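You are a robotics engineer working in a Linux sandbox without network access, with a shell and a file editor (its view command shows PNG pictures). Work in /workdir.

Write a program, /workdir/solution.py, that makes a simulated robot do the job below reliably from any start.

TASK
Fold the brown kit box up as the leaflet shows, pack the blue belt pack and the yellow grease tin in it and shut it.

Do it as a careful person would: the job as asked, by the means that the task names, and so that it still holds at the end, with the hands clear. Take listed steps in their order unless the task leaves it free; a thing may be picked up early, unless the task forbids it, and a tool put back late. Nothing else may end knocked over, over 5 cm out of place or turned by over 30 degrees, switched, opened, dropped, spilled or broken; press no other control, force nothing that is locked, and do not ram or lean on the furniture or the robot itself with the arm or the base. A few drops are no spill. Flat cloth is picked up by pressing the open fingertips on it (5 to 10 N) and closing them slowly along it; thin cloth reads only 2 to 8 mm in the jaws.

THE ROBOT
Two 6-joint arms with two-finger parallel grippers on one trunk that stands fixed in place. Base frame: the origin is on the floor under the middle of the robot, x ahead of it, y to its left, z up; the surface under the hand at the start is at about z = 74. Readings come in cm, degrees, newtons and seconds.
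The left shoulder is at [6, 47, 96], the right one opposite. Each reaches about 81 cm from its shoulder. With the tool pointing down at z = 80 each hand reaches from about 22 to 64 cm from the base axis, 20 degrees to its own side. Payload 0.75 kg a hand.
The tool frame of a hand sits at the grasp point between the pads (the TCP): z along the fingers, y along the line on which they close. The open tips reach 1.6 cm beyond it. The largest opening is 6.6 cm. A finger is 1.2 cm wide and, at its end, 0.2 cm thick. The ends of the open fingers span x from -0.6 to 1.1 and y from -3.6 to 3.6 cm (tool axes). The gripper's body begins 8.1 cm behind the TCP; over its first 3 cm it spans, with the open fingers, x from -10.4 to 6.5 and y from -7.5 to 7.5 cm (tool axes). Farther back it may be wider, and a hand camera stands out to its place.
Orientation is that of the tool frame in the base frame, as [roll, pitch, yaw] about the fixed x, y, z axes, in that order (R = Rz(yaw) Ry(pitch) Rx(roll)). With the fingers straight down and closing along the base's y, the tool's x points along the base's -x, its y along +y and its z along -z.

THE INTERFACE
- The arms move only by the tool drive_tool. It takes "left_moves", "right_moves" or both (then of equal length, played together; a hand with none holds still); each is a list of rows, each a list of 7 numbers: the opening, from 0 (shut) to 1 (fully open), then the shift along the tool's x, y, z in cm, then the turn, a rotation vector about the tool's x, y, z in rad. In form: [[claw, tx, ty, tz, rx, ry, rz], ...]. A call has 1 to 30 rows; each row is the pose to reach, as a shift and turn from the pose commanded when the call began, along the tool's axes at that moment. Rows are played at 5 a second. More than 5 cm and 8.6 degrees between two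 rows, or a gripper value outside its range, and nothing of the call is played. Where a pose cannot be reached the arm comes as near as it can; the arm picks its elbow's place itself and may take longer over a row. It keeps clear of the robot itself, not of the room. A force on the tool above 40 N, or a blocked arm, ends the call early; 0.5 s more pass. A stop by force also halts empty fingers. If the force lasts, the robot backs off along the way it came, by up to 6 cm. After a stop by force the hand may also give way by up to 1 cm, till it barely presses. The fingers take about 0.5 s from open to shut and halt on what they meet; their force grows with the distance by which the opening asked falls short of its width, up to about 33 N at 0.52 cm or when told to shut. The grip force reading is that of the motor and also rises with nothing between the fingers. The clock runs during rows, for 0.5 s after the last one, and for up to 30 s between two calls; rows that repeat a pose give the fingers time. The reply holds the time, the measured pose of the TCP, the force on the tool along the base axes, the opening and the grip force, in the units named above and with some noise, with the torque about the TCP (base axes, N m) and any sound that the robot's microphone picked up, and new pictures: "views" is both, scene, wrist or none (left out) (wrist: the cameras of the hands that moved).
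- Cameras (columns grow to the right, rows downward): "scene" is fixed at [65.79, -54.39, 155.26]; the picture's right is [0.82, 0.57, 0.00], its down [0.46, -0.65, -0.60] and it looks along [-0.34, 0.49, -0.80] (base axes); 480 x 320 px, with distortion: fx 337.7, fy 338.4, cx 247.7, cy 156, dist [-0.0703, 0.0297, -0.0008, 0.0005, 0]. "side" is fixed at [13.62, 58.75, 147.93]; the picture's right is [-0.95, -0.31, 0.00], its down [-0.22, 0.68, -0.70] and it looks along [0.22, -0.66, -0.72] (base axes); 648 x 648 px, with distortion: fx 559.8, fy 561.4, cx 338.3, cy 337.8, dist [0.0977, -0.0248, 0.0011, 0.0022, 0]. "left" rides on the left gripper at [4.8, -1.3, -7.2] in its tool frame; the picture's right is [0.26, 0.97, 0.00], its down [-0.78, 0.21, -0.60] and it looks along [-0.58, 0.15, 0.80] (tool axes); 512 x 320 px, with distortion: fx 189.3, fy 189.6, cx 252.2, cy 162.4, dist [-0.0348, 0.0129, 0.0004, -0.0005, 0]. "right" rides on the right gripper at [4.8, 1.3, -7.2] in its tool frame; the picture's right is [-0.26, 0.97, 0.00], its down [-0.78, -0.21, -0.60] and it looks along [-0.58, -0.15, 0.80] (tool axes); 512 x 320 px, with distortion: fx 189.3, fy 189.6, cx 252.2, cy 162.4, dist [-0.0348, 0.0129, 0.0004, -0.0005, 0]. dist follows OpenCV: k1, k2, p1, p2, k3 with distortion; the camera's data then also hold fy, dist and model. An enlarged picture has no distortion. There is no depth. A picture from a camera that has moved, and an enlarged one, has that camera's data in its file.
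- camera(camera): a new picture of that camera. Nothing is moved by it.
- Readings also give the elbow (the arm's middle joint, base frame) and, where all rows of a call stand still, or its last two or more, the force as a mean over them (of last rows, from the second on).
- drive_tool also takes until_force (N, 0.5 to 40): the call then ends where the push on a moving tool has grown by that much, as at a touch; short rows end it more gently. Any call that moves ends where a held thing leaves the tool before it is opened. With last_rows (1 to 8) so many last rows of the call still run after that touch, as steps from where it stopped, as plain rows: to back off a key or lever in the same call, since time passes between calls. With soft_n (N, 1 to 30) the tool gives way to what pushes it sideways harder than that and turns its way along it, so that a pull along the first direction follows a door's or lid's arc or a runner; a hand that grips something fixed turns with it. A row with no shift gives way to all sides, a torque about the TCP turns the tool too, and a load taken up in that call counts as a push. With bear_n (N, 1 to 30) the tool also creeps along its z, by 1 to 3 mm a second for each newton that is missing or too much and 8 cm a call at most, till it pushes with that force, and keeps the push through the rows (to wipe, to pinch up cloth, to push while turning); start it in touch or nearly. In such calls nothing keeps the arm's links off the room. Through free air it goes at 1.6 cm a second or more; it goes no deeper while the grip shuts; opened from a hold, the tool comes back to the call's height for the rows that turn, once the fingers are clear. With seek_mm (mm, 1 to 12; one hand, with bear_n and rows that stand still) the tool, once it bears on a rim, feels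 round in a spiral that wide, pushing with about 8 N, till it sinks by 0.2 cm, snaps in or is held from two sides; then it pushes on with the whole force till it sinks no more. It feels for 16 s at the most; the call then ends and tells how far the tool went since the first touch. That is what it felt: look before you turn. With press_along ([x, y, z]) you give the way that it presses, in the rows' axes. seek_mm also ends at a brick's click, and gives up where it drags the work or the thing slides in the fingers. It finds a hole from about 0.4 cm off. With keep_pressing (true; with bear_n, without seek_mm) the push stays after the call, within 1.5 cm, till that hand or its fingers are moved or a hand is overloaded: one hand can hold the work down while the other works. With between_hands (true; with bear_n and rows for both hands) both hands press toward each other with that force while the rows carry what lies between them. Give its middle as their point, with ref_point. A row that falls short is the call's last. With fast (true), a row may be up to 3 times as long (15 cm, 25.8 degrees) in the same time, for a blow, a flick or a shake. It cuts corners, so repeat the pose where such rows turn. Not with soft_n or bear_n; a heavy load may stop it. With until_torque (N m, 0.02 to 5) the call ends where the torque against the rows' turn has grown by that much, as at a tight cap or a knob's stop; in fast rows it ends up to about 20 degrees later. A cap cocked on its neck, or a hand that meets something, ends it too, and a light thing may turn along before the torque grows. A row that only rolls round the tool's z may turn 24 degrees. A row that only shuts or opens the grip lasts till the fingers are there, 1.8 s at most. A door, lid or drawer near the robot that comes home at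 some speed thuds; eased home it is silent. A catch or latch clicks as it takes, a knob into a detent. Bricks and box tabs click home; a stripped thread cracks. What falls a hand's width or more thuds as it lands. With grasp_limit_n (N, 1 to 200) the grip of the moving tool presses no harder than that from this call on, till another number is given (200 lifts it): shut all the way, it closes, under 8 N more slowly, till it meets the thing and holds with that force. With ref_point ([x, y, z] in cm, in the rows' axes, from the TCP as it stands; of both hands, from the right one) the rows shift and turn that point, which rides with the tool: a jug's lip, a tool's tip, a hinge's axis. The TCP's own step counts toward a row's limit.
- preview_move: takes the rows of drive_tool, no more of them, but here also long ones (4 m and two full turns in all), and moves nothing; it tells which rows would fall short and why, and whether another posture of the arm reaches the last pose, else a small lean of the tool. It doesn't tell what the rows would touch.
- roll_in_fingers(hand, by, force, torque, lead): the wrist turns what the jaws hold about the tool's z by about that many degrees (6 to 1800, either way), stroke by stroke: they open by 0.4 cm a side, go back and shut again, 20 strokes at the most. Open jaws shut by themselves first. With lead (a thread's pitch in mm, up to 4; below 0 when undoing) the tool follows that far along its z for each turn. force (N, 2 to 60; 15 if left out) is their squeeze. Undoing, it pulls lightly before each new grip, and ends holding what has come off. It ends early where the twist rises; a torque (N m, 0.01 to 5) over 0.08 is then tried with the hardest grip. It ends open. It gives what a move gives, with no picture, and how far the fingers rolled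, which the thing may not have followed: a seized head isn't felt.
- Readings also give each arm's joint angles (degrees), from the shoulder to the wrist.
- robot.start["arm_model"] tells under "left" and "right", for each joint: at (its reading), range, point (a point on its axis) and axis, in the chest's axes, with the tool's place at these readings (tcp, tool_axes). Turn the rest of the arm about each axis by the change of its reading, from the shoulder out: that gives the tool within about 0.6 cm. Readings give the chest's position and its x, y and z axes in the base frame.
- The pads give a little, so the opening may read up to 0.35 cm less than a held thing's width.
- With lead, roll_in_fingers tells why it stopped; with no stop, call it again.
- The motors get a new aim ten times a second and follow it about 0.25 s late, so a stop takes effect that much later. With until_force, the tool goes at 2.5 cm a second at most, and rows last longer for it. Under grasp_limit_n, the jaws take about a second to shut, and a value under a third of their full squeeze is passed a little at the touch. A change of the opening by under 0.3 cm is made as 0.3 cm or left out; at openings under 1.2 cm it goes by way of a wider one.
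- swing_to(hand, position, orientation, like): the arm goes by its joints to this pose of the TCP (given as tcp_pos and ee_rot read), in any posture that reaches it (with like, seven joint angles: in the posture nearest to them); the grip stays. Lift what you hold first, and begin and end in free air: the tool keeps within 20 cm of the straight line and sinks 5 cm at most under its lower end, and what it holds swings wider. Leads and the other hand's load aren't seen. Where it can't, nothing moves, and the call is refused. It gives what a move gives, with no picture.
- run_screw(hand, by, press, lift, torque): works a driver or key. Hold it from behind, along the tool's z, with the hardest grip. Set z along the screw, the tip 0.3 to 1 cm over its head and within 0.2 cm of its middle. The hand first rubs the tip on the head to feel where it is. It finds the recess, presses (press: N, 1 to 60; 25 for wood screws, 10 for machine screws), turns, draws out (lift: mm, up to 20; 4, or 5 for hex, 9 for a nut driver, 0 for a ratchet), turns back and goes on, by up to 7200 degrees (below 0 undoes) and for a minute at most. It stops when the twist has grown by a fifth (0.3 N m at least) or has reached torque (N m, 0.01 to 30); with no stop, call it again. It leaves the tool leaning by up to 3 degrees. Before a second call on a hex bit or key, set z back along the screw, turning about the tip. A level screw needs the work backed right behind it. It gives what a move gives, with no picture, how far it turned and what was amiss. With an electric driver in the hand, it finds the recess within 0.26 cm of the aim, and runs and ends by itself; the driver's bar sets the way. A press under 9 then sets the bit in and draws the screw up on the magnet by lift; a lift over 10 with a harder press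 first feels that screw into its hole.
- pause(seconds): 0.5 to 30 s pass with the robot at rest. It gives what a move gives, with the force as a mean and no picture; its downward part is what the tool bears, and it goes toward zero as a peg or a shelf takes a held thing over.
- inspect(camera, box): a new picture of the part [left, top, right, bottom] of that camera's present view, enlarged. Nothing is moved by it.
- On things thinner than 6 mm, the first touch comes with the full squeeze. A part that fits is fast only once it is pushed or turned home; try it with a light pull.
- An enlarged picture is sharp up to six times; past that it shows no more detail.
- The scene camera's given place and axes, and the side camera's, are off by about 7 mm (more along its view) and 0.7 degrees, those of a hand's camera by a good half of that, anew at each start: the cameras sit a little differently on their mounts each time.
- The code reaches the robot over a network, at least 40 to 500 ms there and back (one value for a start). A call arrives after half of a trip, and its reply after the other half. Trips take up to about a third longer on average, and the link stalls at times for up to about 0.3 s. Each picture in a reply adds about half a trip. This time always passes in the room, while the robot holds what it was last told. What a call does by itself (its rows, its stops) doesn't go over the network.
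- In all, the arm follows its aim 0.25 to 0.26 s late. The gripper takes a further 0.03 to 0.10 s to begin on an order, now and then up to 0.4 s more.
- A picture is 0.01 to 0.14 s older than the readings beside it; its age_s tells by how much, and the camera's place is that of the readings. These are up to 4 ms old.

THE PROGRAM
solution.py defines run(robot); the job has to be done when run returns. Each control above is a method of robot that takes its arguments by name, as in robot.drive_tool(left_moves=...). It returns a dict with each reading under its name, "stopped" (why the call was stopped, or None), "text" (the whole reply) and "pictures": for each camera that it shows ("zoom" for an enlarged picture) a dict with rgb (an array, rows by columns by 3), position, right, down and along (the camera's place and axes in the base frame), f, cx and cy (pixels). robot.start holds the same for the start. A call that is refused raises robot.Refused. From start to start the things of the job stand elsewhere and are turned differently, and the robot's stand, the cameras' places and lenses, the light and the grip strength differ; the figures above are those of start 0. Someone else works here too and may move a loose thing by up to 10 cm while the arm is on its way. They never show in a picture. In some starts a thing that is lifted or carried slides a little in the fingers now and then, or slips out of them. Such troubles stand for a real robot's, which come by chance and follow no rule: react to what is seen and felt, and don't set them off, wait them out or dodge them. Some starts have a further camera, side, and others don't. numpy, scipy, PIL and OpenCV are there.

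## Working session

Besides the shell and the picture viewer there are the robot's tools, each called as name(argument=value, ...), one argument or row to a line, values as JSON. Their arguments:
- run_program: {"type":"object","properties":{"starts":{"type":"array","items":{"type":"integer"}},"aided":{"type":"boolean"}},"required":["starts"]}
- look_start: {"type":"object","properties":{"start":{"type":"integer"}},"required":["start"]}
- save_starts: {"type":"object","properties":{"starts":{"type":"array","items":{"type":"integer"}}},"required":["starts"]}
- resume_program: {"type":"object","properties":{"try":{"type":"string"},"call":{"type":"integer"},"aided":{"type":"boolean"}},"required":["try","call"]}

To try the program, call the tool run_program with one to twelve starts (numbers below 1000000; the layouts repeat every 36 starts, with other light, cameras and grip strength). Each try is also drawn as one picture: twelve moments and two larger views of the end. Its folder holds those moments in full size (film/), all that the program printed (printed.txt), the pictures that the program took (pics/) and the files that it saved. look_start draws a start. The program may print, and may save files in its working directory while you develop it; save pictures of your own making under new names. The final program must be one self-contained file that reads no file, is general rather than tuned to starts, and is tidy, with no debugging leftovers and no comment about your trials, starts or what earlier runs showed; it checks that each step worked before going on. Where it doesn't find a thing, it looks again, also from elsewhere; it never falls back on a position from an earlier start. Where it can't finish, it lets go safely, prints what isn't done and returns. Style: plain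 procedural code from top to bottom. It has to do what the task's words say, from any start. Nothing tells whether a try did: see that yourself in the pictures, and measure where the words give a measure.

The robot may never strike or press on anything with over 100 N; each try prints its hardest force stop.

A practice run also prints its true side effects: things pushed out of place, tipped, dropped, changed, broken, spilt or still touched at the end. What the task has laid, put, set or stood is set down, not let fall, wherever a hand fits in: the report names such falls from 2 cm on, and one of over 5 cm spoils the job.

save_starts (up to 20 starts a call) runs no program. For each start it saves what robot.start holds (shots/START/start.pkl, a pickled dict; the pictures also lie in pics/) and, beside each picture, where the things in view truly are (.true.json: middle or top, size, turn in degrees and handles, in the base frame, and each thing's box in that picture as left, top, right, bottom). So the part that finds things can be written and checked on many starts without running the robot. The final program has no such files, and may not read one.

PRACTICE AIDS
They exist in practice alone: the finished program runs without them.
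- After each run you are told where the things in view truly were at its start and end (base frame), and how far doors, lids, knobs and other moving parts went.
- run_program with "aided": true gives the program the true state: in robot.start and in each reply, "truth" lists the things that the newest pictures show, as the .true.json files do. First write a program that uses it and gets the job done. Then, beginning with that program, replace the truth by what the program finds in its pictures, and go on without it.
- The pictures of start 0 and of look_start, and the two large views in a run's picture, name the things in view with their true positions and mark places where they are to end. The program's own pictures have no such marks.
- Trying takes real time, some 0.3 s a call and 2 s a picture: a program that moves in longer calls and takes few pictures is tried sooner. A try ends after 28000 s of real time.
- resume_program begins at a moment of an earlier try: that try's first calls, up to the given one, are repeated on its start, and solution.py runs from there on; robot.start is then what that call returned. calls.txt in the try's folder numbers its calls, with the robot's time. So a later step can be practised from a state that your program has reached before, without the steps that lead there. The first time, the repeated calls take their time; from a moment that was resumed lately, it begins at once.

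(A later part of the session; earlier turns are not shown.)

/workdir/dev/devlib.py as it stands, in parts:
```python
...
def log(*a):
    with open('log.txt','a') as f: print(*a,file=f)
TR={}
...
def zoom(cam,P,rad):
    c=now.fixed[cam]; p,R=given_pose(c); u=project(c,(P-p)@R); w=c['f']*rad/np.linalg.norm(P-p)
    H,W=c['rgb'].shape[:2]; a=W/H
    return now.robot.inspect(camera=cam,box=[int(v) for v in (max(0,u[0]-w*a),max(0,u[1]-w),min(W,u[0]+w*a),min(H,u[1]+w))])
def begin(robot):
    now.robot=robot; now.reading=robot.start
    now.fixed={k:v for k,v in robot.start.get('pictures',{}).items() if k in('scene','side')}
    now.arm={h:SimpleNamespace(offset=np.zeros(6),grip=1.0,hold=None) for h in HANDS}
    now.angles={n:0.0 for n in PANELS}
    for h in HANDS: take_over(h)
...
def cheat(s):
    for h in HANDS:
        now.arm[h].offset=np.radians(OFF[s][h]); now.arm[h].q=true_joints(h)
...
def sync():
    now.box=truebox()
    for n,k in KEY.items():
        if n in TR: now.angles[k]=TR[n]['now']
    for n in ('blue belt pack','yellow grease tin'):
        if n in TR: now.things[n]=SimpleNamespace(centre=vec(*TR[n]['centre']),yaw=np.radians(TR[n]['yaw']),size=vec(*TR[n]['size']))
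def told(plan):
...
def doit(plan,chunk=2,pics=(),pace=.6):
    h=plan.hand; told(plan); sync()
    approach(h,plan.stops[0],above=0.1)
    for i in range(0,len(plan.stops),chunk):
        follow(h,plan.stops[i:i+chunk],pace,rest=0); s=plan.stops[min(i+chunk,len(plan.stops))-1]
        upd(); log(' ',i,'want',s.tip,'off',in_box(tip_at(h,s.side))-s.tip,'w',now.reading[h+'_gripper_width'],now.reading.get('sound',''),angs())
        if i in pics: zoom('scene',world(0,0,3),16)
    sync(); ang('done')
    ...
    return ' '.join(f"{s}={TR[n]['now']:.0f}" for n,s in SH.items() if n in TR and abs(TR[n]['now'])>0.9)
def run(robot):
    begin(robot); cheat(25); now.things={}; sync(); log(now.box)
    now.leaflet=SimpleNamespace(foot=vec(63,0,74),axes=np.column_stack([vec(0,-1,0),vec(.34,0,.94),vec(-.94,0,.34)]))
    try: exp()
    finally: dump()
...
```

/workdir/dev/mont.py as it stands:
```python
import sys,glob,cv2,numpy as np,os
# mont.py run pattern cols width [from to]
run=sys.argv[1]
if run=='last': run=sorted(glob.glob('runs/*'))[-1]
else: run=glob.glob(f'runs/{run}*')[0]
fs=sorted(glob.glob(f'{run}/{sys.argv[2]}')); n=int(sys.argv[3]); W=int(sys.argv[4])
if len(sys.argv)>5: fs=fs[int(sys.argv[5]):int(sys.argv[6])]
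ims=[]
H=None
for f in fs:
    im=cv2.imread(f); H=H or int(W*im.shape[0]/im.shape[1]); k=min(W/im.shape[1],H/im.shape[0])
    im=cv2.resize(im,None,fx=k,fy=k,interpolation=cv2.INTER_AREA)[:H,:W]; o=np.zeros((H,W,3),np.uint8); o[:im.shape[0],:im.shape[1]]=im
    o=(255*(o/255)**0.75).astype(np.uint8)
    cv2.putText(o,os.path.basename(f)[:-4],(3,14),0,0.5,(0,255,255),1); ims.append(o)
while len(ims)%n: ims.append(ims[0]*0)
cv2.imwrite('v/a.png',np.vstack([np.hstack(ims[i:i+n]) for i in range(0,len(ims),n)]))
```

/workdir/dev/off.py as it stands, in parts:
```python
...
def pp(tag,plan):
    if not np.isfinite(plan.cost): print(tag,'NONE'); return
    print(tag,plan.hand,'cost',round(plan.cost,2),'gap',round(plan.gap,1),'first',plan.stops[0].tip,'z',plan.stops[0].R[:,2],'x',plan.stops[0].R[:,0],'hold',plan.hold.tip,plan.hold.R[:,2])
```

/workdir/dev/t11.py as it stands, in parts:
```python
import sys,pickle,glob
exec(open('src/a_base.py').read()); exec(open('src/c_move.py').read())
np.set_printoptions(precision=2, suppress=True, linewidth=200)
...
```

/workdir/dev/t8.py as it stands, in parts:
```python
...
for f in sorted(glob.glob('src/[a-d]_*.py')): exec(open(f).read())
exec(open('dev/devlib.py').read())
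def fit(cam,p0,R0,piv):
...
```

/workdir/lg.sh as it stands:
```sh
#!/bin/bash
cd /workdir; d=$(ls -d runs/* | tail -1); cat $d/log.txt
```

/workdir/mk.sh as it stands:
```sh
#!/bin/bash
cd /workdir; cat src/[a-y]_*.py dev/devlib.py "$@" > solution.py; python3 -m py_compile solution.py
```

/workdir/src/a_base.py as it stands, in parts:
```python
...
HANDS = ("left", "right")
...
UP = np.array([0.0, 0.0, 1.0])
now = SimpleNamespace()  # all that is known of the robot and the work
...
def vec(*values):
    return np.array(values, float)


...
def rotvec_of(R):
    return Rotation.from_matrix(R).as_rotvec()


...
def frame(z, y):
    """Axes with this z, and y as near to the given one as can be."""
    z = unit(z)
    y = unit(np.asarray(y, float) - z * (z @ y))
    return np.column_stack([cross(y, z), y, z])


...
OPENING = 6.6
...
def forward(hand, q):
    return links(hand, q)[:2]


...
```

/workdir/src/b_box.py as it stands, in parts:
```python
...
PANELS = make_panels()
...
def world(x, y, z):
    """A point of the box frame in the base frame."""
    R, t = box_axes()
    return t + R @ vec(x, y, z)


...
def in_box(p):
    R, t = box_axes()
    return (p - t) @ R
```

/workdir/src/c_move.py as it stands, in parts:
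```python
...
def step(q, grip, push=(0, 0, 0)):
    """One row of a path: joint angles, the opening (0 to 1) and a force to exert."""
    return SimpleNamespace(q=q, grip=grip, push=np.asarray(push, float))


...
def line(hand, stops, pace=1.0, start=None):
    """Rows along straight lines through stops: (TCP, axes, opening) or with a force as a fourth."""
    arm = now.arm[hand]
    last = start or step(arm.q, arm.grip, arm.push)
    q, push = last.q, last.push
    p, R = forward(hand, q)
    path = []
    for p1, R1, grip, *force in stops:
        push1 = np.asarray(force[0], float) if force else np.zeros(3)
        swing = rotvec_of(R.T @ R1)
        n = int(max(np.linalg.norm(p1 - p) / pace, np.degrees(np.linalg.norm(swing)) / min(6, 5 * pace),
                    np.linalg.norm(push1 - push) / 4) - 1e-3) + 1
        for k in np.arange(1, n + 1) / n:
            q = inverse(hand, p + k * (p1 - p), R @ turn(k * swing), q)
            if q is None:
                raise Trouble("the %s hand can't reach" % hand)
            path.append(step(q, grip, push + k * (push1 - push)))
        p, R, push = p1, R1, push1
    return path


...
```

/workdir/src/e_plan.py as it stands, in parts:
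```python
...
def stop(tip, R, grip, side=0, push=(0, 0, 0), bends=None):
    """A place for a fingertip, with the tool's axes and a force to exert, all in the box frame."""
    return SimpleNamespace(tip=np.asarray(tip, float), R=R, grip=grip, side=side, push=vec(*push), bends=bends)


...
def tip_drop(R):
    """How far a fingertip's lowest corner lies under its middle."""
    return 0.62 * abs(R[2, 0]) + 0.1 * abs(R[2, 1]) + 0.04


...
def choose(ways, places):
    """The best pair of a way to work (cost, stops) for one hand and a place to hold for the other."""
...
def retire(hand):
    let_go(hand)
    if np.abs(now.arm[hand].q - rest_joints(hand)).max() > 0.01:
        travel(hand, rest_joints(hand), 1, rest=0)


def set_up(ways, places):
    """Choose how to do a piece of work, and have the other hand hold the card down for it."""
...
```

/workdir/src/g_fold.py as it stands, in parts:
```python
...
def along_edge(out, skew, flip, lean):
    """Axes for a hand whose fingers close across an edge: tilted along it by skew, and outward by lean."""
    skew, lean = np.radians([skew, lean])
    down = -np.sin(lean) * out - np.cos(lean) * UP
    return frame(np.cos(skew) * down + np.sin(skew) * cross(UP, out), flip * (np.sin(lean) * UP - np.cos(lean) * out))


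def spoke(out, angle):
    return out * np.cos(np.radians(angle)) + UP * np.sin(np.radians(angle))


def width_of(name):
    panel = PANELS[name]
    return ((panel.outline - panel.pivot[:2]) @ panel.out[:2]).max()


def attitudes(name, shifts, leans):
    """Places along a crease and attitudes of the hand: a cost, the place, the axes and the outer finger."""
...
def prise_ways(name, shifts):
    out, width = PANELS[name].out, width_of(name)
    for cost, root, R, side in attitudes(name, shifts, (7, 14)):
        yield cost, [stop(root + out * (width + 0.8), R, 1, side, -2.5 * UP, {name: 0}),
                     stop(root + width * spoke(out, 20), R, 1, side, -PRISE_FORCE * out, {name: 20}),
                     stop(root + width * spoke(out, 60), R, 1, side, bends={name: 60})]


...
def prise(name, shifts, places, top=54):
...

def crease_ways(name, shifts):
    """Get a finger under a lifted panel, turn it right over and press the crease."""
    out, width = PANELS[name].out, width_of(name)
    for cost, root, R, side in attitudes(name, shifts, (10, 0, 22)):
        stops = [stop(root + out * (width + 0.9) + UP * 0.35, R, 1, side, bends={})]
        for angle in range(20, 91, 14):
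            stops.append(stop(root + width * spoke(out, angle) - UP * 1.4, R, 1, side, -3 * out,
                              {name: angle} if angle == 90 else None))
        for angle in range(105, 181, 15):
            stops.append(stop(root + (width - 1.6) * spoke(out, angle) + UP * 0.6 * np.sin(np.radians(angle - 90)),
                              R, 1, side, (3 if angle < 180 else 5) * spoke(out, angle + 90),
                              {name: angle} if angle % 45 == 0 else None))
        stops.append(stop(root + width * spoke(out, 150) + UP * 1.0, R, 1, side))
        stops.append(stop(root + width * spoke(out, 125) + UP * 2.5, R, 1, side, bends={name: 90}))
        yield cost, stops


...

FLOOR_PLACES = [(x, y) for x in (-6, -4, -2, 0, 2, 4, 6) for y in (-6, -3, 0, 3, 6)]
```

View /workdir/v/a.png

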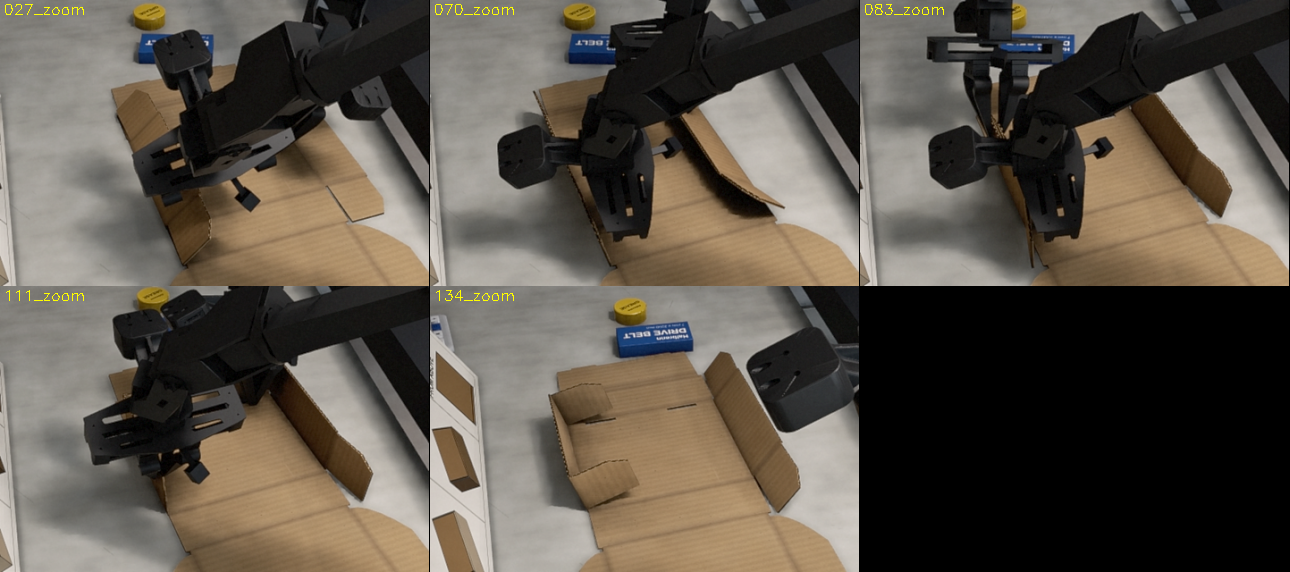

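```bash
cd /workdir; python3 - <<'E'
s=open('src/c_move.py').read()
s=s.replace("""    q, push = last.q, last.push
    p, R = forward(hand, q)
    path = []
    for p1, R1, grip, *force in stops:""","""    q, grip, push = last.q, last.grip, last.push
    p, R = forward(hand, q)
    path = []
    for p1, R1, grip1, *force in stops:""")
s=s.replace("""                    np.linalg.norm(push1 - push) / 4) - 1e-3) + 1""","""                    np.linalg.norm(push1 - push) / 4, abs(grip1 - grip) / 0.3) - 1e-3) + 1""")
s=s.replace("path.append(step(q, grip, push + k * (push1 - push)))\n        p, R, push = p1, R1, push1","path.append(step(q, grip + k * (grip1 - grip), push + k * (push1 - push)))\n        p, R, grip, push = p1, R1, grip1, push1")
open('src/c_move.py','w').write(s)
s=open('src/g_fold.py').read()
i=s.index('def crease_ways'); j=s.index('FLOOR_PLACES')
s=s[:i]+'''def crease_ways(name, shifts, most):
    """Get a finger under a lifted panel and turn it well past upright, so that it springs back to about there."""
    out, width = PANELS[name].out, width_of(name)
    for cost, root, R, side in attitudes(name, shifts, (10, 0, 22)):
        stops = [stop(root + out * (width + 0.9) + UP * 0.35, R, 1, side, bends={})]
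        for angle in range(20, 91, 14):
            stops.append(stop(root + width * spoke(out, angle) - UP * 1.4, R, 1, side, -3 * out,
                              {name: angle} if angle == 90 else None))
        for angle in np.linspace(90, most, 6)[1:]:
            stops.append(stop(root + (width - 1.6) * spoke(out, angle) + UP * 0.6 * np.sin(np.radians(angle - 90)),
                              R, 1, side, 4 * spoke(out, angle + 90), {name: angle} if angle == most else None))
        stops.append(stop(root + width * spoke(out, most - 25) + UP * 0.6, R, 1, side))
        stops.append(stop(root + width * spoke(out, 115) + UP * 2.2, R, 1, side, bends={name: 90}))
        yield cost, stops


def ear_ways(name):
    """One finger sweeps the ear round its crease; then both squeeze it against the side."""
    _, s, end = name
    out, crease = vec(s, 0, 0), vec(9.15 * s, 7.32 * end, 0)
    for skew in (24, 36, 48):
        for lean in (0, 12):
            for flip in (1, -1):
                R = along_edge(out, -skew * s * end, flip, lean)
                low = crease + UP * (1.2 + tip_drop(R))
                stops = []
                for angle, radius, grip in ((-50, 5.6, 0), (0, 4.2, 0), (30, 4.2, 0), (55, 4.2, 0), (60, 4.2, 1),
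                                            (90, 4.0, 1), (115, 4.0, 1), (135, 4.2, 1)):
                    a = np.radians(angle)
                    stops.append(stop(low + radius * vec(-s * np.sin(a), end * np.cos(a), 0), R, grip, flip,
                                      bends={name: max(angle, 0)} if angle in (-50, 60, 115) else None))
                R = along_edge(out, -skew * s * end, flip, 0)
                middle = low + vec(-0.2 * s, -4.2 * end, 0)
                touch = {name: 180, ("side", s): 90}
                stops += [stop(middle, R, 0.7), stop(middle, R, 0.2), stop(middle, R, 0.09, bends=touch),
                          stop(middle, R, 0.09), stop(middle, R, 0.4), stop(middle - R[:, 2] * 6, R, 0.4, bends=touch)]
                yield abs(skew - 36) / 120 + lean / 60, stops


def roll_ways():
    """Push the front wall up, turn the inner wall over the ears, and squeeze the two walls together."""
    out = vec(0, -1, 0)
    for skew in (0, 12, -12, 24, -24):
        for flip in (1, -1):
            def at(y, z, lean, width, push=(0, 0), bends=None):
                R = along_edge(out, skew, flip, lean)
                return stop((0, y, z + tip_drop(R)), R, width / OPENING, flip, (0, *push),
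                            bends and dict(zip(("front", "top", "inner"), bends)))
            yield abs(skew) / 60, [
                at(-19.9, 0.4, 30, 0, bends=(0, 10, 10)), at(-17.5, 0.5, 30, 0), at(-15.2, 1.4, 30, 0, (2, 1)),
                at(-13.2, 3.2, 30, 0, (3, 2)), at(-10.8, 4.6, 30, 0, (4, 1)), at(-8.0, 5.0, 30, 0, (5, 0), (90, 10, 10)),
                at(-8.0, 6.6, 28, 0, (4, 0)), at(-7.0, 7.8, 25, 5.4, (3, 0)), at(-5.4, 8.0, 25, 5.4, (2, -1)),
                at(-3.9, 7.2, 25, 5.4, (2, -2)), at(-3.2, 5.8, 25, 5.2, (3, -3), (90, 45, 45)),
                at(-3.5, 4.0, 14, 4.5, (2, -3)), at(-4.3, 2.6, 0, 3.5, (0, -2)), at(-5.6, 1.8, 0, 2.2),
                at(-6.9, 1.5, 0, 0.9, bends=(90, 90, 90)), at(-7.1, 1.5, 0, 0.5), at(-6.3, 1.5, 0, 2.2),
                at(-6.3, 7, 0, 2.2, bends=(90, 90, 90))]


'''+s[j:]
s=s.replace("""def width_of(name):
    panel = PANELS[name]
""","""def width_of(name):
    panel = PANELS[name]
""")
open('src/g_fold.py','w').write(s)
E
cat > dev/e15.py <<'E'
def exp():
    for s in (1,-1):
        n=('side',s)
        prise(n,(0,-3,3),[(x,y,abs(y)/6) for x,y in FLOOR_PLACES if abs(y)<4],top=48)
        doit(set_up(crease_ways(n,(0,-3,3,-5,5),150),[(x,y,0) for x,y in FLOOR_PLACES]),chunk=3)
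    for e in (-1,1):
      for s in (1,-1):
        doit(set_up(ear_ways(('ear',s,e)),[(x,y,0) for x,y in FLOOR_PLACES]),chunk=3)
    for k in HANDS: retire(k)
    zoom('scene',world(0,0,3),16)
E
./mk.sh dev/e15.py
```

```text
(no output)
```

run_program(
  starts=[25],
  aided=true,
)

```text
start 25: the program crashed; ended at 200 s after 73 calls; force stops 0; side effects: kit box is still touched; kit box right back ear is still touched; picture: runs/020_start25/film.png
truly, at the start (base frame, cm): brown kit box middle [39.1, 0.1, 74.1], turned 5.0 degrees; blue belt pack middle [40.2, -23.3, 75.0], turned -13.0 degrees; brown kit box inside top [39.1, 0.2, 74.3], turned 5.0 degrees; yellow grease tin middle [42.7, -32.7, 75.0], turned 32.0 degrees; brown kit box back wall middle [38.2, 10.3, 74.1], turned to -0.0 degrees (shut 90.0, open 0.0); brown kit box left side middle [27.4, -1.0, 74.1], turned to 0.0 degrees (shut 90.0, open 0.0); brown kit box left back ear middle [26.4, 9.2, 74.1], turned to 0.0 degrees (shut 90.0, open 0.0); brown kit box front wall middle [40.1, -10.2, 74.1], turned to -0.0 degrees (shut 90.0, open 0.0); brown kit box lid middle [37.3, 20.1, 74.1], turned to 0.0 degrees (shut 90.0, open 0.0); brown kit box right side middle [50.9, 1.2, 74.1], turned to 0.0 degrees (shut 90.0, open 0.0); brown kit box right back ear middle [49.9, 11.4, 74.1], turned to 0.0 degrees (shut 90.0, open 0.0); brown kit box left front ear middle [28.3, -11.2, 74.1], turned to -0.0 degrees (shut 90.0, open 0.0); brown kit box left lid wing middle [26.5, 19.4, 74.1], turned to 0.0 degrees (shut 90.0, open 0.0); brown kit box wall top middle [40.4, -13.2, 74.1], turned to -0.0 degrees (shut 90.0, open 0.0); brown kit box inner wall middle [40.6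, -16.1, 74.1], turned to -0.0 degrees (shut 90.0, open 0.0); brown kit box right lid wing middle [47.9, 21.4, 74.1], turned to 0.0 degrees (shut 90.0, open 0.0)
truly, at the end (base frame, cm): brown kit box middle [38.9, 0.4, 74.1], turned 8.0 degrees; blue belt pack middle [40.2, -23.3, 75.0], turned -13.0 degrees; brown kit box inside top [38.9, 0.6, 74.3], turned 8.0 degrees; yellow grease tin middle [42.7, -32.7, 75.0], turned 32.0 degrees; brown kit box right back ear middle [45.1, 8.2, 77.5], turned to 98.6 degrees (shut 90.0, open 0.0); brown kit box front wall middle [40.4, -9.8, 74.2], turned to 0.1 degrees (shut 90.0, open 0.0); brown kit box wall top middle [40.8, -12.8, 74.2], turned to -0.0 degrees (shut 90.0, open 0.0); brown kit box right front ear middle [47.0, -5.5, 77.5], turned to 96.6 degrees (shut 90.0, open 0.0); brown kit box left front ear middle [32.7, -7.6, 77.6], turned to 96.2 degrees (shut 90.0, open 0.0); brown kit box right side middle [48.8, 1.8, 76.7], turned to 73.0 degrees (shut 90.0, open 0.0); brown kit box inner wall middle [41.2, -15.7, 74.2], turned to -0.0 degrees (shut 90.0, open 0.0); brown kit box left side middle [29.0, -1.0, 76.7], turned to 70.7 degrees (shut 90.0, open 0.0); brown kit box back wall middle [37.5, 10.6, 74.1], turned to -0.0 degrees (shut 90.0, open 0.0); brown kit box right lid wing middle [46.7, 22.1, 74.2], turned to 0.0 degrees (shut 90.0, open 0.0); brown kit box lid middle [36.2, 20.3, 74.1], turned to -0.0 degrees (shut 90.0, open 0.0); brown kit box left back ear middle [27.6, 9.2, 76.6], turned to -1.0 degrees (shut 90.0, open 0.0)
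truly, parts that move: brown kit box back wall turns from 90 (shut) to 0 (open) degrees: -0 at the start, -0 to 0.3 on the way, -0 at the end; brown kit box left side turns from 90 (shut) to 0 (open) degrees: 0 at the start, 0 to 138.5 on the way, 70.7 at the end; brown kit box left back ear turns from 90 (shut) to 0 (open) degrees: 0 at the start, -6.1 to 0.1 on the way, -1 at the end; brown kit box front wall turns from 90 (shut) to 0 (open) degrees: -0 at the start, -0 to 0.1 on the way, 0.1 at the end; brown kit box lid turns from 90 (shut) to 0 (open) degrees: 0 at the start, -0.3 to 0 on the way, -0 at the end; brown kit box right side turns from 90 (shut) to 0 (open) degrees: 0 at the start, 0 to 136.5 on the way, 73 at the end; brown kit box right back ear turns from 90 (shut) to 0 (open) degrees: 0 at the start, -3.2 to 172 on the way, 98.6 at the end; brown kit box left front ear turns from 90 (shut) to 0 (open) degrees: -0 at the start, -6.1 to 172 on the way, 96.2 at the end
Traceback (most recent call last):
  File "solution.py", line 876, in run
    try: exp()
         ~~~^^
  File "solution.py", line 892, in exp
    doit(set_up(ear_ways(('ear',s,e)),[(x,y,0) for x,y in FLOOR_PLACES]),chunk=3)
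         ~~~~~~^^^^^^^^^^^^^^^^^^^^^^^^^^^^^^^^^^^^^^^^^^^^^^^^^^^^^^^^^
  File "solution.py", line 651, in set_up
    raise Trouble("there is no room for both hands")
<run_path>.Trouble: there is no room for both hands
```

```bash
cd /workdir; ./lg.sh | cut -c1-150 | grep -v "^  T  \["; tail -2 runs/020*/calls.txt
```

```text
[39.1   0.1   0.09]
plan left cost 1.47 gap 6.7 first [15.3   3.    0.41] z [-0.1  -0.59 -0.8 ] x [-0.07  0.81 -0.58] hold [-6.    0.    0.38] [ 0.34  0.06 -0.94]
   prise 0 [5.29 0.01 0.02] -0.055397370232312504
   prise 16 [4.98 0.34 1.22] -0.22641306213673307
   prise 36 [4.35 0.78 2.48] -0.34512027171635573
   prise 48 [3.68 0.79 3.47] -0.29275140001872746
plan left cost 0.89 gap 4.8 first [15.4   5.    0.77] z [-0.14 -0.59 -0.8 ] x [-0.1   0.81 -0.58] hold [-6.    0.    0.38] [ 0.34  0.06 -0.94]
  0 want [13.59  5.    2.01] off [-0.02 -0.09 -0.02] w 6.59  RS=32
  3 want [10.44  5.    4.21] off [0.41 0.11 0.07] w 6.59  RS=70
  6 want [7.62 5.   4.09] off [0.38 0.06 0.38] w 6.59  RS=108
  9 want [5.9  5.   2.81] off [0.57 0.06 0.51] w 6.59  RS=136 RF=-3 RB=-3
  12 want [6.89 5.   7.47] off [-0.04 -0.08 -0.02] w 6.59  RS=71 RF=-1 RB=-1
  T done [38.7, 0.5, 74.1] 8.0 0 RS=71 RF=-1 RB=-1
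plan right cost 0.93 gap 4.6 first [-15.3   -3.     0.05] z [ 0.12 -0.   -0.99] x [ 0. -1.  0.] hold [6.   0.   0.46] [ 0.07 -0.33 -0.94]
   prise 0 [-5.34  0.04  0.01] -0.01352782665068375
   prise 16 [-5.2   0.08  1.19] -0.013884355466522003
   prise 36 [-1.67 -1.12  3.32] -1.6313951611156994
   prise 0 [-5.32  0.04  0.01] -0.027663840025759612
   prise 16 [-5.07  0.11  1.51] -0.0606919088240101
   prise 36 [-4.11  0.12  3.18] -0.15782323379724783
   prise 48 [-3.14  0.11  4.03] -0.24617136710699938
plan right cost 0.82 gap 4.1 first [-15.4   -5.     0.41] z [ 0.17 -0.   -0.98] x [-0. -1.  0.] hold [4.   6.   0.38] [-0.07 -0.34 -0.94]
  0 want [-13.59  -5.     1.65] off [ 0.36 -0.06 -0.02] w 6.59  LS=32 RS=71 RF=-1 RB=-1
  3 want [-10.44  -5.     3.85] off [-0.31  0.11 -0.12] w 6.59  LS=68 RS=71 RF=-1 RB=-1
  6 want [-7.62 -5.    3.73] off [-0.03  0.23  0.06] w 6.59  LS=111 RS=71 RF=-1 RB=-1
  9 want [-5.9  -5.    2.45] off [-0.19  0.25  0.29] w 6.59  LS=138 RS=71 LF=-6 RF=-1 LB=-6 RB=-1
  12 want [-6.89 -5.    7.11] off [ 0.08 -0.05  0.02] w 6.59  LS=71 RS=71 LF=-1 RF=-1 LB=-1 RB=-1
  T done [38.9, 0.3, 74.1] 8.0 0 LS=71 RS=71 LF=-1 RF=-1 LB=-1 RB=-1
plan right cost 0.61 gap 7.8 first [ 13.44 -10.92   1.6 ] z [ 0.    0.59 -0.81] x [0.   0.81 0.59] hold [4.   6.   0.38] [-0.07 -0.34 -0.94]
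  0 want [  7.05 -10.96   1.6 ] off [ 0.29 -0.2   0.12] w 0.0  LS=71 RS=88 LF=-1 RF=37 LB=-1 RB=-1
  3 want [ 5.15 -7.32  1.6 ] off [ 0.31 -0.33  0.04] w 6.59  LS=71 RS=62 LF=-1 RF=85 LB=-1 RB=-1
  6 want [ 8.95 -3.12  1.6 ] off [ 0.39 -0.22  0.03] w 4.64  LS=70 RS=63 LF=-1 RF=146 LB=-1 RB=-1
  9 want [ 8.95 -3.12  1.6 ] off [ 0.35 -0.08  0.09] w 0.86  LS=70 RS=85 LF=-1 RF=172 LB=-1 RB=-1
  12 want [ 8.95 -6.65  6.46] off [-0.01 -0.02 -0.09] w 2.66  LS=70 RS=71 LF=-1 RF=97 LB=-1 RB=-1
  T done [38.9, 0.4, 74.1] 8.0 0 LS=70 RS=71 LF=-1 RF=97 LB=-1 RB=-1
plan right cost 0.23 gap 12.6 first [-13.44 -10.92   1.7 ] z [ 0.    0.74 -0.67] x [ 0.   -0.67 -0.74] hold [4.   6.   0.38] [-0.07 -0.34 -0.94]
  0 want [ -7.05 -10.96   1.7 ] off [-0.35  0.18 -0.01] w 0.0  LS=90 RS=71 LF=32 RF=97 LB=-1 RB=-1
  3 want [-5.15 -7.32  1.7 ] off [ 0.08 -0.18 -0.06] w 6.59  LS=71 RS=71 LF=94 RF=97 LB=-1 RB=-1
  6 want [-8.95 -3.12  1.7 ] off [ 0.14 -0.14  0.05] w 4.61  LS=66 RS=71 LF=147 RF=97 LB=-1
  9 want [-8.95 -3.12  1.7 ] off [0.11 0.06 0.05] w 0.9  LS=84 RS=71 LF=172 RF=97 LB=-1
  12 want [-8.95 -7.58  5.72] off [-0.09  0.05  0.15] w 2.59  LS=71 RS=71 LF=97 RF=97 LB=-1
  T done [38.9, 0.4, 74.1] 8.0 0 LS=71 RS=71 LF=97 RF=97 LB=-1 RB=-1
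plan left cost 0.61 gap 7.9 first [13.44 10.92  1.6 ] z [-0.   -0.59 -0.81] x [ 0.   -0.81  0.59] hold [ 0.   -6.    0.41] [ 0.1   0.09 -0.99]
  0 want [ 7.05 10.96  1.6 ] off [0.44 0.16 0.06] w 0.0  LS=71 RS=91 LF=96 RF=97 LB=-1 RB=35
  3 want [5.15 7.32 1.6 ] off [ 0.23  0.15 -0.05] w 6.59  LS=71 RS=62 LF=96 RF=97 LB=-1 RB=92
  6 want [8.95 3.12 1.6 ] off [0.27 0.16 0.07] w 4.64  LS=71 RS=62 LF=96 RF=97 LB=-1 RB=150
  9 want [8.95 3.12 1.6 ] off [ 0.15 -0.1   0.13] w 0.9  LS=71 RS=85 LF=96 RF=97 LB=-1 RB=172
  12 want [8.95 6.65 6.46] off [ 0.04 -0.03 -0.07] w 2.59  LS=71 RS=73 LF=96 RF=97 LB=-1 RB=99
  T done [38.9, 0.4, 74.1] 8.0 0 LS=71 RS=73 LF=96 RF=97 LB=-1 RB=99
72 196.9 s drive_tool
73 199.9 s drive_tool
```

```bash
cd /workdir; cat dev/off.py dev/t12.py; cat > dev/e16.py <<'E'
def exp():
    h='left'
    for y in (10,30):
      for z in (76,80,84):
        for name,R in (('y||x',frame(-UP,vec(1,0,0))),('x fwd',frame(-UP,vec(0,-1,0))),('x back',frame(-UP,vec(0,1,0)))):
            p0,R0=now.arm[h].commanded
            rows=[]
            xs=list(range(30,9,-1))
            w=rotvec_of(R0.T@R)
            if name=='x fwd': continue
            for x in xs: rows.append([1,*(R0.T@(vec(x,y,z)-p0)).tolist(),*w.tolist()])
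            r=now.robot.preview_move(left_moves=rows)
            log(y,z,name,r['text'][:420].replace('\n',' | '))
E
./mk.sh dev/e16.py
```

```text
# offline harness: exec the sources with a fake state
import glob,time,sys
exec(''.join(open(f).read() for f in sorted(glob.glob('src/[a-y]_*.py'))))
np.set_printoptions(precision=2, suppress=True, linewidth=200)
now.box=vec(39.1,.1,.09); now.angles={n:0.0 for n in PANELS}; now.things={}
now.leaflet=SimpleNamespace(foot=vec(63,0,74),axes=np.column_stack([vec(0,-1,0),vec(.34,0,.94),vec(-.94,0,.34)]))
now.arm={h:SimpleNamespace(offset=np.zeros(6),grip=1.0,q=rest_joints(h),push=np.zeros(3),hold=None) for h in HANDS}
def pp(tag,plan):
    if not np.isfinite(plan.cost): print(tag,'NONE'); return
    print(tag,plan.hand,'cost',round(plan.cost,2),'gap',round(plan.gap,1),'first',plan.stops[0].tip,'z',plan.stops[0].R[:,2],'x',plan.stops[0].R[:,0],'hold',plan.hold.tip,plan.hold.R[:,2])
exec(open('dev/off.py').read())
for s in (1,-1):
    t=time.time(); pp(s,choose(list(panel_ways(('side',s),(-5,-2,2,5))),[(x,y,abs(y)/30) for x,y in FLOOR_PLACES])); print(time.time()-t)
    now.angles['side',s]=90
for e in (-1,1):
  for s in (1,-1):
    t=time.time(); pp((s,e),choose(list(ear_ways(('ear',s,e))),[(x,y*-e,0) for x,y in FLOOR_PLACES])); print(time.time()-t)
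    now.angles['ear',s,e]=90
```

run_program(
  starts=[25],
  aided=true,
)

```text
start 25: the program ran to its end; ended at 2 s after 14 calls; force stops 0; side effects: none; picture: runs/021_start25/film.png
truly, at the start (base frame, cm): brown kit box middle [39.1, 0.1, 74.1], turned 5.0 degrees; blue belt pack middle [40.2, -23.3, 75.0], turned -13.0 degrees; brown kit box inside top [39.1, 0.2, 74.3], turned 5.0 degrees; yellow grease tin middle [42.7, -32.7, 75.0], turned 32.0 degrees; brown kit box back wall middle [38.2, 10.3, 74.1], turned to -0.0 degrees (shut 90.0, open 0.0); brown kit box left side middle [27.4, -1.0, 74.1], turned to 0.0 degrees (shut 90.0, open 0.0); brown kit box left back ear middle [26.4, 9.2, 74.1], turned to 0.0 degrees (shut 90.0, open 0.0); brown kit box front wall middle [40.1, -10.2, 74.1], turned to -0.0 degrees (shut 90.0, open 0.0); brown kit box lid middle [37.3, 20.1, 74.1], turned to 0.0 degrees (shut 90.0, open 0.0); brown kit box right side middle [50.9, 1.2, 74.1], turned to 0.0 degrees (shut 90.0, open 0.0); brown kit box right back ear middle [49.9, 11.4, 74.1], turned to 0.0 degrees (shut 90.0, open 0.0); brown kit box left front ear middle [28.3, -11.2, 74.1], turned to -0.0 degrees (shut 90.0, open 0.0); brown kit box left lid wing middle [26.5, 19.4, 74.1], turned to 0.0 degrees (shut 90.0, open 0.0); brown kit box wall top middle [40.4, -13.2, 74.1], turned to -0.0 degrees (shut 90.0, open 0.0); brown kit box inner wall middle [40.6, -16.1, 74.1], turned to -0.0 degrees (shut 90.0, open 0.0); brown kit box right lid wing middle [47.9, 21.4, 74.1], turned to 0.0 degrees (shut 90.0, open 0.0)
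truly, at the end (base frame, cm): brown kit box middle [39.1, 0.1, 74.1], turned 5.0 degrees; blue belt pack middle [40.2, -23.3, 75.0], turned -13.0 degrees; brown kit box inside top [39.1, 0.2, 74.3], turned 5.0 degrees; yellow grease tin middle [42.7, -32.7, 75.0], turned 32.0 degrees; brown kit box back wall middle [38.2, 10.3, 74.1], turned to -0.0 degrees (shut 90.0, open 0.0); brown kit box left side middle [27.4, -1.0, 74.1], turned to 0.0 degrees (shut 90.0, open 0.0); brown kit box left back ear middle [26.4, 9.2, 74.1], turned to 0.0 degrees (shut 90.0, open 0.0); brown kit box front wall middle [40.1, -10.2, 74.1], turned to -0.0 degrees (shut 90.0, open 0.0); brown kit box lid middle [37.3, 20.1, 74.1], turned to 0.0 degrees (shut 90.0, open 0.0); brown kit box right side middle [50.9, 1.2, 74.1], turned to 0.0 degrees (shut 90.0, open 0.0); brown kit box right back ear middle [49.9, 11.4, 74.1], turned to 0.0 degrees (shut 90.0, open 0.0); brown kit box left front ear middle [28.3, -11.2, 74.1], turned to -0.0 degrees (shut 90.0, open 0.0); brown kit box left lid wing middle [26.5, 19.4, 74.1], turned to 0.0 degrees (shut 90.0, open 0.0); brown kit box wall top middle [40.4, -13.2, 74.1], turned to -0.0 degrees (shut 90.0, open 0.0); brown kit box inner wall middle [40.6, -16.1, 74.1], turned to -0.0 degrees (shut 90.0, open 0.0); brown kit box right lid wing middle [47.9, 21.4, 74.1], turned to 0.0 degrees (shut 90.0, open 0.0)
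truly, parts that move: brown kit box back wall turns from 90 (shut) to 0 (open) degrees: -0 at the start, -0 to -0 on the way, -0 at the end; brown kit box left side turns from 90 (shut) to 0 (open) degrees: 0 at the start, 0 to 0 on the way, 0 at the end; brown kit box left back ear turns from 90 (shut) to 0 (open) degrees: 0 at the start, 0 to 0 on the way, 0 at the end; brown kit box front wall turns from 90 (shut) to 0 (open) degrees: -0 at the start, -0 to -0 on the way, -0 at the end; brown kit box lid turns from 90 (shut) to 0 (open) degrees: 0 at the start, 0 to 0 on the way, 0 at the end; brown kit box right side turns from 90 (shut) to 0 (open) degrees: 0 at the start, 0 to 0 on the way, 0 at the end; brown kit box right back ear turns from 90 (shut) to 0 (open) degrees: 0 at the start, 0 to 0 on the way, 0 at the end; brown kit box left front ear turns from 90 (shut) to 0 (open) degrees: -0 at the start, -0 to -0 on the way, -0 at the end
```

```bash
cd /workdir; ./lg.sh | cut -c1-440
```

```text
[39.1   0.1   0.09]
10 76 y||x left hand would fall short: row 7, 8, 9, 10, 11, 12, 13, 14, 15, 16, 17, 18, 19, 20, 21 (row 7: the arm would meet the robot's body; short by 1.2 cm and 0.0 degrees; no clear posture reaches the last pose from here)
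10 76 x back left hand would fall short: row 8, 9, 10, 11, 12, 13, 14, 15, 16, 17, 18, 19, 20, 21 (row 8: the arm would meet the robot's body; short by 0.8 cm and 0.0 degrees; no clear posture reaches the last pose from here)
10 80 y||x left hand would fall short: row 8, 9, 10, 11, 12, 13, 14, 15, 16, 17, 18, 19, 20, 21 (row 8: the arm would meet the robot's body; short by 0.4 cm and 0.0 degrees; no clear posture reaches the last pose from here)
10 80 x back left hand would fall short: row 12, 13, 14, 15, 16, 17, 18, 19, 20, 21 (row 12: the arm would meet the robot's body; short by 0.7 cm and 0.0 degrees; no clear posture reaches the last pose from here)
10 84 y||x left hand would fall short: row 10, 11, 12, 13, 14, 15, 16, 17, 18, 19, 20, 21 (row 10: the arm would meet the robot's body; short by 0.8 cm and 0.0 degrees; no clear posture reaches the last pose from here)
10 84 x back left hand would fall short: row 13, 14, 15, 16, 17, 18, 19, 20, 21 (row 13: the arm would meet the robot's body; short by 0.8 cm and 0.0 degrees; no clear posture reaches the last pose from here)
30 76 y||x left hand would fall short: row 7, 8, 9, 10, 11, 12, 13, 14, 15, 16, 17, 18, 19, 20, 21 (row 7: the arm would meet the robot's body; short by 1.2 cm and 0.0 degrees; no clear posture reaches the last pose from here)
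30 76 x back left hand would fall short: row 8, 9, 10, 11, 12, 13, 14, 15, 16, 17, 18, 19, 20, 21 (row 8: the arm would meet the robot's body; short by 0.7 cm and 0.0 degrees; no clear posture reaches the last pose from here)
30 80 y||x left hand would fall short: row 8, 9, 10, 11, 12, 13, 14, 15, 16, 17, 18, 19, 20, 21 (row 8: the arm would meet the robot's body; short by 0.4 cm and 0.0 degrees; no clear posture reaches the last pose from here)
30 80 x back left hand would fall short: row 12, 13, 14, 15, 16, 17, 18, 19, 20, 21 (row 12: the arm would meet the robot's body; short by 0.6 cm and 0.0 degrees; no clear posture reaches the last pose from here)
30 84 y||x left hand would fall short: row 10, 11, 12, 13, 14, 15, 16, 17, 18, 19, 20, 21 (row 10: the arm would meet the robot's body; short by 0.8 cm and 0.0 degrees; no clear posture reaches the last pose from here)
30 84 x back left hand would fall short: row 13, 14, 15, 16, 17, 18, 19, 20, 21 (row 13: the arm would meet the robot's body; short by 0.9 cm and 0.0 degrees; no clear posture reaches the last pose from here)
```

```bash
cd /workdir; python3 - <<'E'
s=open('src/g_fold.py').read()
s=s.replace("for lean in (0, 12):\n            for flip in (1, -1):\n                R = along_edge(out, -skew","for lean in (0, 12, -12) if skew > 30 else (0, 12):\n            for flip in (1, -1):\n                R = along_edge(out, -skew")
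s=s.replace("yield abs(skew - 36) / 120 + lean / 60, stops","yield abs(skew - 36) / 120 + abs(lean - 3) / 40, stops")
s=s.replace('''def width_of(name):
    panel = PANELS[name]
    return''','''def width_of(name):
    panel = PANELS[name]
    return 0.2 * (name == "inner") +''')
open('src/g_fold.py','w').write(s)
s=open('dev/devlib.py').read()
s=s.replace("def run(robot):\n    begin(robot); cheat(25); now.things={}; sync()","""def run(robot):
    begin(robot); cheat(25); now.things={}
    for n,v in globals().get('INIT',{}).items(): TR[n]={'now':v}
    sync()""")
s=s.replace("if n in TR: now.things[n]","if n in TR and 'centre' in TR[n]: now.things[n]")
open('dev/devlib.py','w').write(s)
E
cat > dev/e17.py <<'E'
INIT={'left side':71,'right side':73,'left front ear':96,'right front ear':97,'right back ear':99}
def exp():
    for k in ('left','right'): retire(k)
    sync()
    doit(set_up(ear_ways(('ear',-1,1)),[(x,y,0) for x,y in FLOOR_PLACES]),chunk=3)
    for k in HANDS: retire(k)
    sync()
    log('MARK')
    # move the pack away for now by pretending it's not there
    log(now.things)
    prise('inner',(0,-2,2),[(x,y,abs(x)/6) for x,y in FLOOR_PLACES if abs(x)<3],top=42)
    doit(set_up(roll_ways(),[(x,y,abs(x)/6) for x,y in FLOOR_PLACES if y>0]),chunk=1,pics=(5,9,12))
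    for k in HANDS: retire(k)
    zoom('scene',world(0,0,3),16)
E
cat > dev/t13.py <<'E'
exec(open('dev/off.py').read())
now.box=vec(38.9,.4,np.radians(8))
now.angles.update({('side',1):73,('side',-1):71,('ear',-1,-1):96,('ear',1,-1):96,('ear',1,1):96})
now.things={'p':SimpleNamespace(centre=vec(40.2,-23.3,75),yaw=np.radians(-13),size=vec(10,4.8,2))}
pp('LB',choose(list(ear_ways(('ear',-1,1))),[(x,y,0) for x,y in FLOOR_PLACES]))
now.angles['ear',-1,1]=96
print(in_box(now.things['p'].centre))
for k in range(2):
    pp('prise',choose(list(prise_ways('inner',(0,-2,2))),[(x,y,abs(x)/6) for x,y in FLOOR_PLACES if abs(x)<3]))
    pp('roll',choose(list(roll_ways()),[(x,y,abs(x)/6) for x,y in FLOOR_PLACES if y>0]))
    now.things={}
E
python3 dev/t13.py
```

```text
LB left cost 3.12 gap 7.7 first [-13.44  10.92   1.71] z [-0.14 -0.74 -0.65] x [-0.15  0.67 -0.73] hold [ 0.   -6.    0.41] [ 0.1   0.09 -0.99]
[ -2.01 -23.65   1.  ]
prise right cost 0.79 gap 4.1 first [  2.   -19.85   0.05] z [ 0.    0.12 -0.99] x [-1.  0.  0.] hold [0.   6.   0.43] [ 0.07 -0.12 -0.99]
roll right cost 3.02 gap 4.0 first [  0.  -19.9   0.6] z [ 0.21  0.49 -0.85] x [-0.98  0.1  -0.18] hold [0.   6.   0.52] [-0.09 -0.33 -0.94]
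prise right cost 0.09 gap 4.6 first [  0.   -19.85   0.05] z [ 0.    0.12 -0.99] x [-1.  0.  0.] hold [0.   6.   0.43] [ 0.07 -0.12 -0.99]
roll right cost 0.59 gap 4.7 first [  0.   -19.9    0.49] z [ 0.    0.5  -0.87] x [-1.  0.  0.] hold [0.   6.   0.42] [-0.13 -0.51 -0.85]
```

```bash
cd /workdir; ./mk.sh dev/e17.py
```

```text
(no output)
```

resume_program(
  try="020_start25",
  call=73,
  aided=true,
)

```text
start 25: the program crashed; ended at 294 s after 39 calls; force stops 0; side effects: kit box is still touched; picture: runs/022_start25/film.png
truly, at the start (base frame, cm): brown kit box middle [39.1, 0.1, 74.1], turned 5.0 degrees; blue belt pack middle [40.2, -23.3, 75.0], turned -13.0 degrees; brown kit box inside top [39.1, 0.2, 74.3], turned 5.0 degrees; yellow grease tin middle [42.7, -32.7, 75.0], turned 32.0 degrees; brown kit box back wall middle [38.2, 10.3, 74.1], turned to -0.0 degrees (shut 90.0, open 0.0); brown kit box left side middle [27.4, -1.0, 74.1], turned to 0.0 degrees (shut 90.0, open 0.0); brown kit box left back ear middle [26.4, 9.2, 74.1], turned to 0.0 degrees (shut 90.0, open 0.0); brown kit box front wall middle [40.1, -10.2, 74.1], turned to -0.0 degrees (shut 90.0, open 0.0); brown kit box lid middle [37.3, 20.1, 74.1], turned to 0.0 degrees (shut 90.0, open 0.0); brown kit box right side middle [50.9, 1.2, 74.1], turned to 0.0 degrees (shut 90.0, open 0.0); brown kit box right back ear middle [49.9, 11.4, 74.1], turned to 0.0 degrees (shut 90.0, open 0.0); brown kit box left front ear middle [28.3, -11.2, 74.1], turned to -0.0 degrees (shut 90.0, open 0.0); brown kit box left lid wing middle [26.5, 19.4, 74.1], turned to 0.0 degrees (shut 90.0, open 0.0); brown kit box wall top middle [40.4, -13.2, 74.1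], turned to -0.0 degrees (shut 90.0, open 0.0); brown kit box inner wall middle [40.6, -16.1, 74.1], turned to -0.0 degrees (shut 90.0, open 0.0); brown kit box right lid wing middle [47.9, 21.4, 74.1], turned to 0.0 degrees (shut 90.0, open 0.0)
truly, at the end (base frame, cm): brown kit box middle [38.9, 0.4, 74.1], turned 9.0 degrees; blue belt pack middle [39.9, -23.0, 75.0], turned -13.0 degrees; brown kit box inside top [38.8, 0.5, 74.3], turned 9.0 degrees; yellow grease tin middle [42.7, -32.7, 75.0], turned 32.0 degrees; brown kit box back wall middle [37.3, 10.6, 74.1], turned to 0.1 degrees (shut 90.0, open 0.0); brown kit box right back ear middle [44.9, 8.6, 77.6], turned to 91.9 degrees (shut 90.0, open 0.0); brown kit box front wall middle [40.4, -9.8, 74.2], turned to 0.1 degrees (shut 90.0, open 0.0); brown kit box left front ear middle [32.7, -7.6, 77.6], turned to 96.1 degrees (shut 90.0, open 0.0); brown kit box right front ear middle [47.1, -5.5, 77.6], turned to 96.5 degrees (shut 90.0, open 0.0); brown kit box wall top middle [40.8, -12.8, 74.2], turned to -0.1 degrees (shut 90.0, open 0.0); brown kit box left back ear middle [28.6, 9.0, 77.0], turned to 24.1 degrees (shut 90.0, open 0.0); brown kit box inner wall middle [41.3, -15.7, 74.2], turned to 0.0 degrees (shut 90.0, open 0.0); brown kit box right side middle [48.8, 1.9, 76.7], turned to 71.5 degrees (shut 90.0, open 0.0); brown kit box left side middle [29.0, -1.1, 76.7], turned to 70.9 degrees (shut 90.0, open 0.0); brown kit box lid middle [35.9, 20.3, 74.2], turned to -0.1 degrees (shut 90.0, open 0.0); brown kit box right lid wing middle [46.5, 22.2, 74.2], turned to 0.0 degrees (shut 90.0, open 0.0)
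truly, parts that move: brown kit box back wall turns from 90 (shut) to 0 (open) degrees: -0 at the start, -0 to 0.3 on the way, 0.1 at the end; brown kit box left side turns from 90 (shut) to 0 (open) degrees: 0 at the start, 0 to 138.5 on the way, 70.9 at the end; brown kit box left back ear turns from 90 (shut) to 0 (open) degrees: 0 at the start, -6.1 to 39.9 on the way, 24.1 at the end; brown kit box front wall turns from 90 (shut) to 0 (open) degrees: -0 at the start, -0 to 6.3 on the way, 0.1 at the end; brown kit box lid turns from 90 (shut) to 0 (open) degrees: 0 at the start, -0.3 to 0 on the way, -0.1 at the end; brown kit box right side turns from 90 (shut) to 0 (open) degrees: 0 at the start, 0 to 136.5 on the way, 71.5 at the end; brown kit box right back ear turns from 90 (shut) to 0 (open) degrees: 0 at the start, -3.2 to 172 on the way, 91.9 at the end; brown kit box left front ear turns from 90 (shut) to 0 (open) degrees: -0 at the start, -6.1 to 172 on the way, 96.1 at the end
Traceback (most recent call last):
  File "solution.py", line 878, in run
    try: exp()
         ~~~^^
  File "solution.py", line 898, in exp
    doit(set_up(roll_ways(),[(x,y,abs(x)/6) for x,y in FLOOR_PLACES if y>0]),chunk=1,pics=(5,9,12))
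    ~~~~^^^^^^^^^^^^^^^^^^^^^^^^^^^^^^^^^^^^^^^^^^^^^^^^^^^^^^^^^^^^^^^^^^^^^^^^^^^^^^^^^^^^^^^^^^^
  File "solution.py", line 869, in doit
    if i in pics: zoom('scene',world(0,0,3),16)
                  ~~~~^^^^^^^^^^^^^^^^^^^^^^^^^
  File "solution.py", line 833, in zoom
    c=now.fixed[cam]; p,R=given_pose(c); u=project(c,(P-p)@R); w=c['f']*rad/np.linalg.norm(P-p)
      ~~~~~~~~~^^^^^
KeyError: 'scene'
```

```bash
cd /workdir; ./lg.sh | cut -c1-170; python3 dev/mont.py last 'pics/*zoom.png' 2 560
```

```text
[38.9   0.4   0.14]
plan left cost 3.1 gap 7.7 first [-13.44  10.92   1.71] z [-0.14 -0.74 -0.65] x [-0.15  0.67 -0.73] hold [ 0.   -6.    0.41] [ 0.1   0.09 -0.99]
  0 want [-7.05 10.96  1.71] off [-0.34 -0.07  0.13] w 0.0  LS=91 RS=72 LF=96 RF=96 LB=40 RB=92
  3 want [-5.15  7.32  1.71] off [ 0.03 -0.04  0.09] w 6.56  LS=67 RS=72 LF=96 RF=96 LB=31 RB=92
  6 want [-8.95  3.12  1.71] off [-0.    0.06  0.09] w 4.67  LS=68 RS=72 LF=96 RF=96 LB=31 RB=92
  9 want [-8.95  3.12  1.71] off [-0.37  0.04 -0.06] w 0.58  LS=84 RS=72 LF=96 RF=96 LB=24 RB=92
  12 want [-8.95  7.58  5.73] off [-0.07 -0.17  0.23] w 2.59  LS=72 RS=72 LF=96 RF=96 LB=24 RB=92
  T done [38.9, 0.2, 74.1] 8.0 0 LS=72 RS=72 LF=96 RF=96 LB=24 RB=92
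MARK
{'blue belt pack': namespace(centre=array([ 40.2, -23.3,  75. ]), yaw=np.float64(-0.22689280275926285), size=array([10. ,  4.8,  2. ])), 'yellow grease tin': namespace(ce
plan right cost 0.97 gap 7.8 first [  2.   -19.85   0.18] z [-0.21  0.12 -0.97] x [-0.98 -0.03  0.21] hold [0.   6.   0.41] [ 0.07 -0.12 -0.99]
   prise 0 [ 0.01 -5.39  0.  ] -0.015188277645969528
  T  [38.8, 0.3, 74.1] 8.0 0 LS=71 RS=72 LF=96 RF=96 LB=24 RB=92
   prise 16 [ 0.07 -5.23  1.51] 0.031832584609348125
  T  [38.8, 0.3, 74.1] 8.0 0 LS=71 RS=72 LF=96 RF=96 LB=24 RB=92 FW=4 WT=4 IW=4
   prise 36 [ 0.24 -4.71  3.04] 0.19635192763853482
  T  [38.9, 0.3, 74.1] 8.0 0 LS=71 RS=72 LF=96 RF=96 LB=24 RB=92 FW=6 WT=11 IW=10
   prise 42 [ 0.21 -4.55  3.34] 0.23734082995991557
  T  [38.9, 0.4, 74.1] 8.0 0 LS=71 RS=72 LF=96 RF=96 LB=24 RB=92 FW=6 WT=12 IW=12
plan right cost 3.0 gap 4.2 first [  0.  -19.9   0.6] z [ 0.21  0.49 -0.85] x [-0.98  0.1  -0.18] hold [0.   6.   0.51] [-0.09 -0.33 -0.94]
  0 want [  0.  -19.9   0.6] off [0.35 0.51 0.65] w 0.0  LS=71 RS=72 LF=96 RF=96 LB=24 RB=92
  1 want [  0.  -17.5   0.7] off [-0.04 -0.12 -0.14] w 0.0  LS=71 RS=72 LF=96 RF=96 LB=24 RB=92
  2 want [  0.  -15.2   1.6] off [-0.07  0.3   0.28] w 0.0  LS=71 RS=72 LF=96 RF=96 LB=24 RB=92
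  3 want [  0.  -13.2   3.4] off [-0.1   0.69  0.46] w 0.0  LS=71 RS=72 LF=96 RF=96 LB=24 RB=92
  4 want [  0.  -10.8   4.8] off [-0.23  0.83  0.33] w 0.0  LS=71 RS=72 LF=96 RF=96 LB=24 RB=92
  5 want [ 0.  -8.   5.2] off [-0.37  1.01  0.26] w 0.0  LS=71 RS=72 LF=96 RF=96 LB=24 RB=92Traceback (most recent call last):
  File "/workdir/dev/mont.py", line 16, in <module>
    cv2.imwrite('v/a.png',np.vstack([np.hstack(ims[i:i+n]) for i in range(0,len(ims),n)]))
                          ~~~~~~~~~^^^^^^^^^^^^^^^^^^^^^^^^^^^^^^^^^^^^^^^^^^^^^^^^^^^^^^
    return _nx.concatenate(arrs, 0, dtype=dtype, casting=casting)
           ~~~~~~~~~~~~~~~^^^^^^^^^^^^^^^^^^^^^^^^^^^^^^^^^^^^^^^
ValueError: need at least one array to concatenate
```

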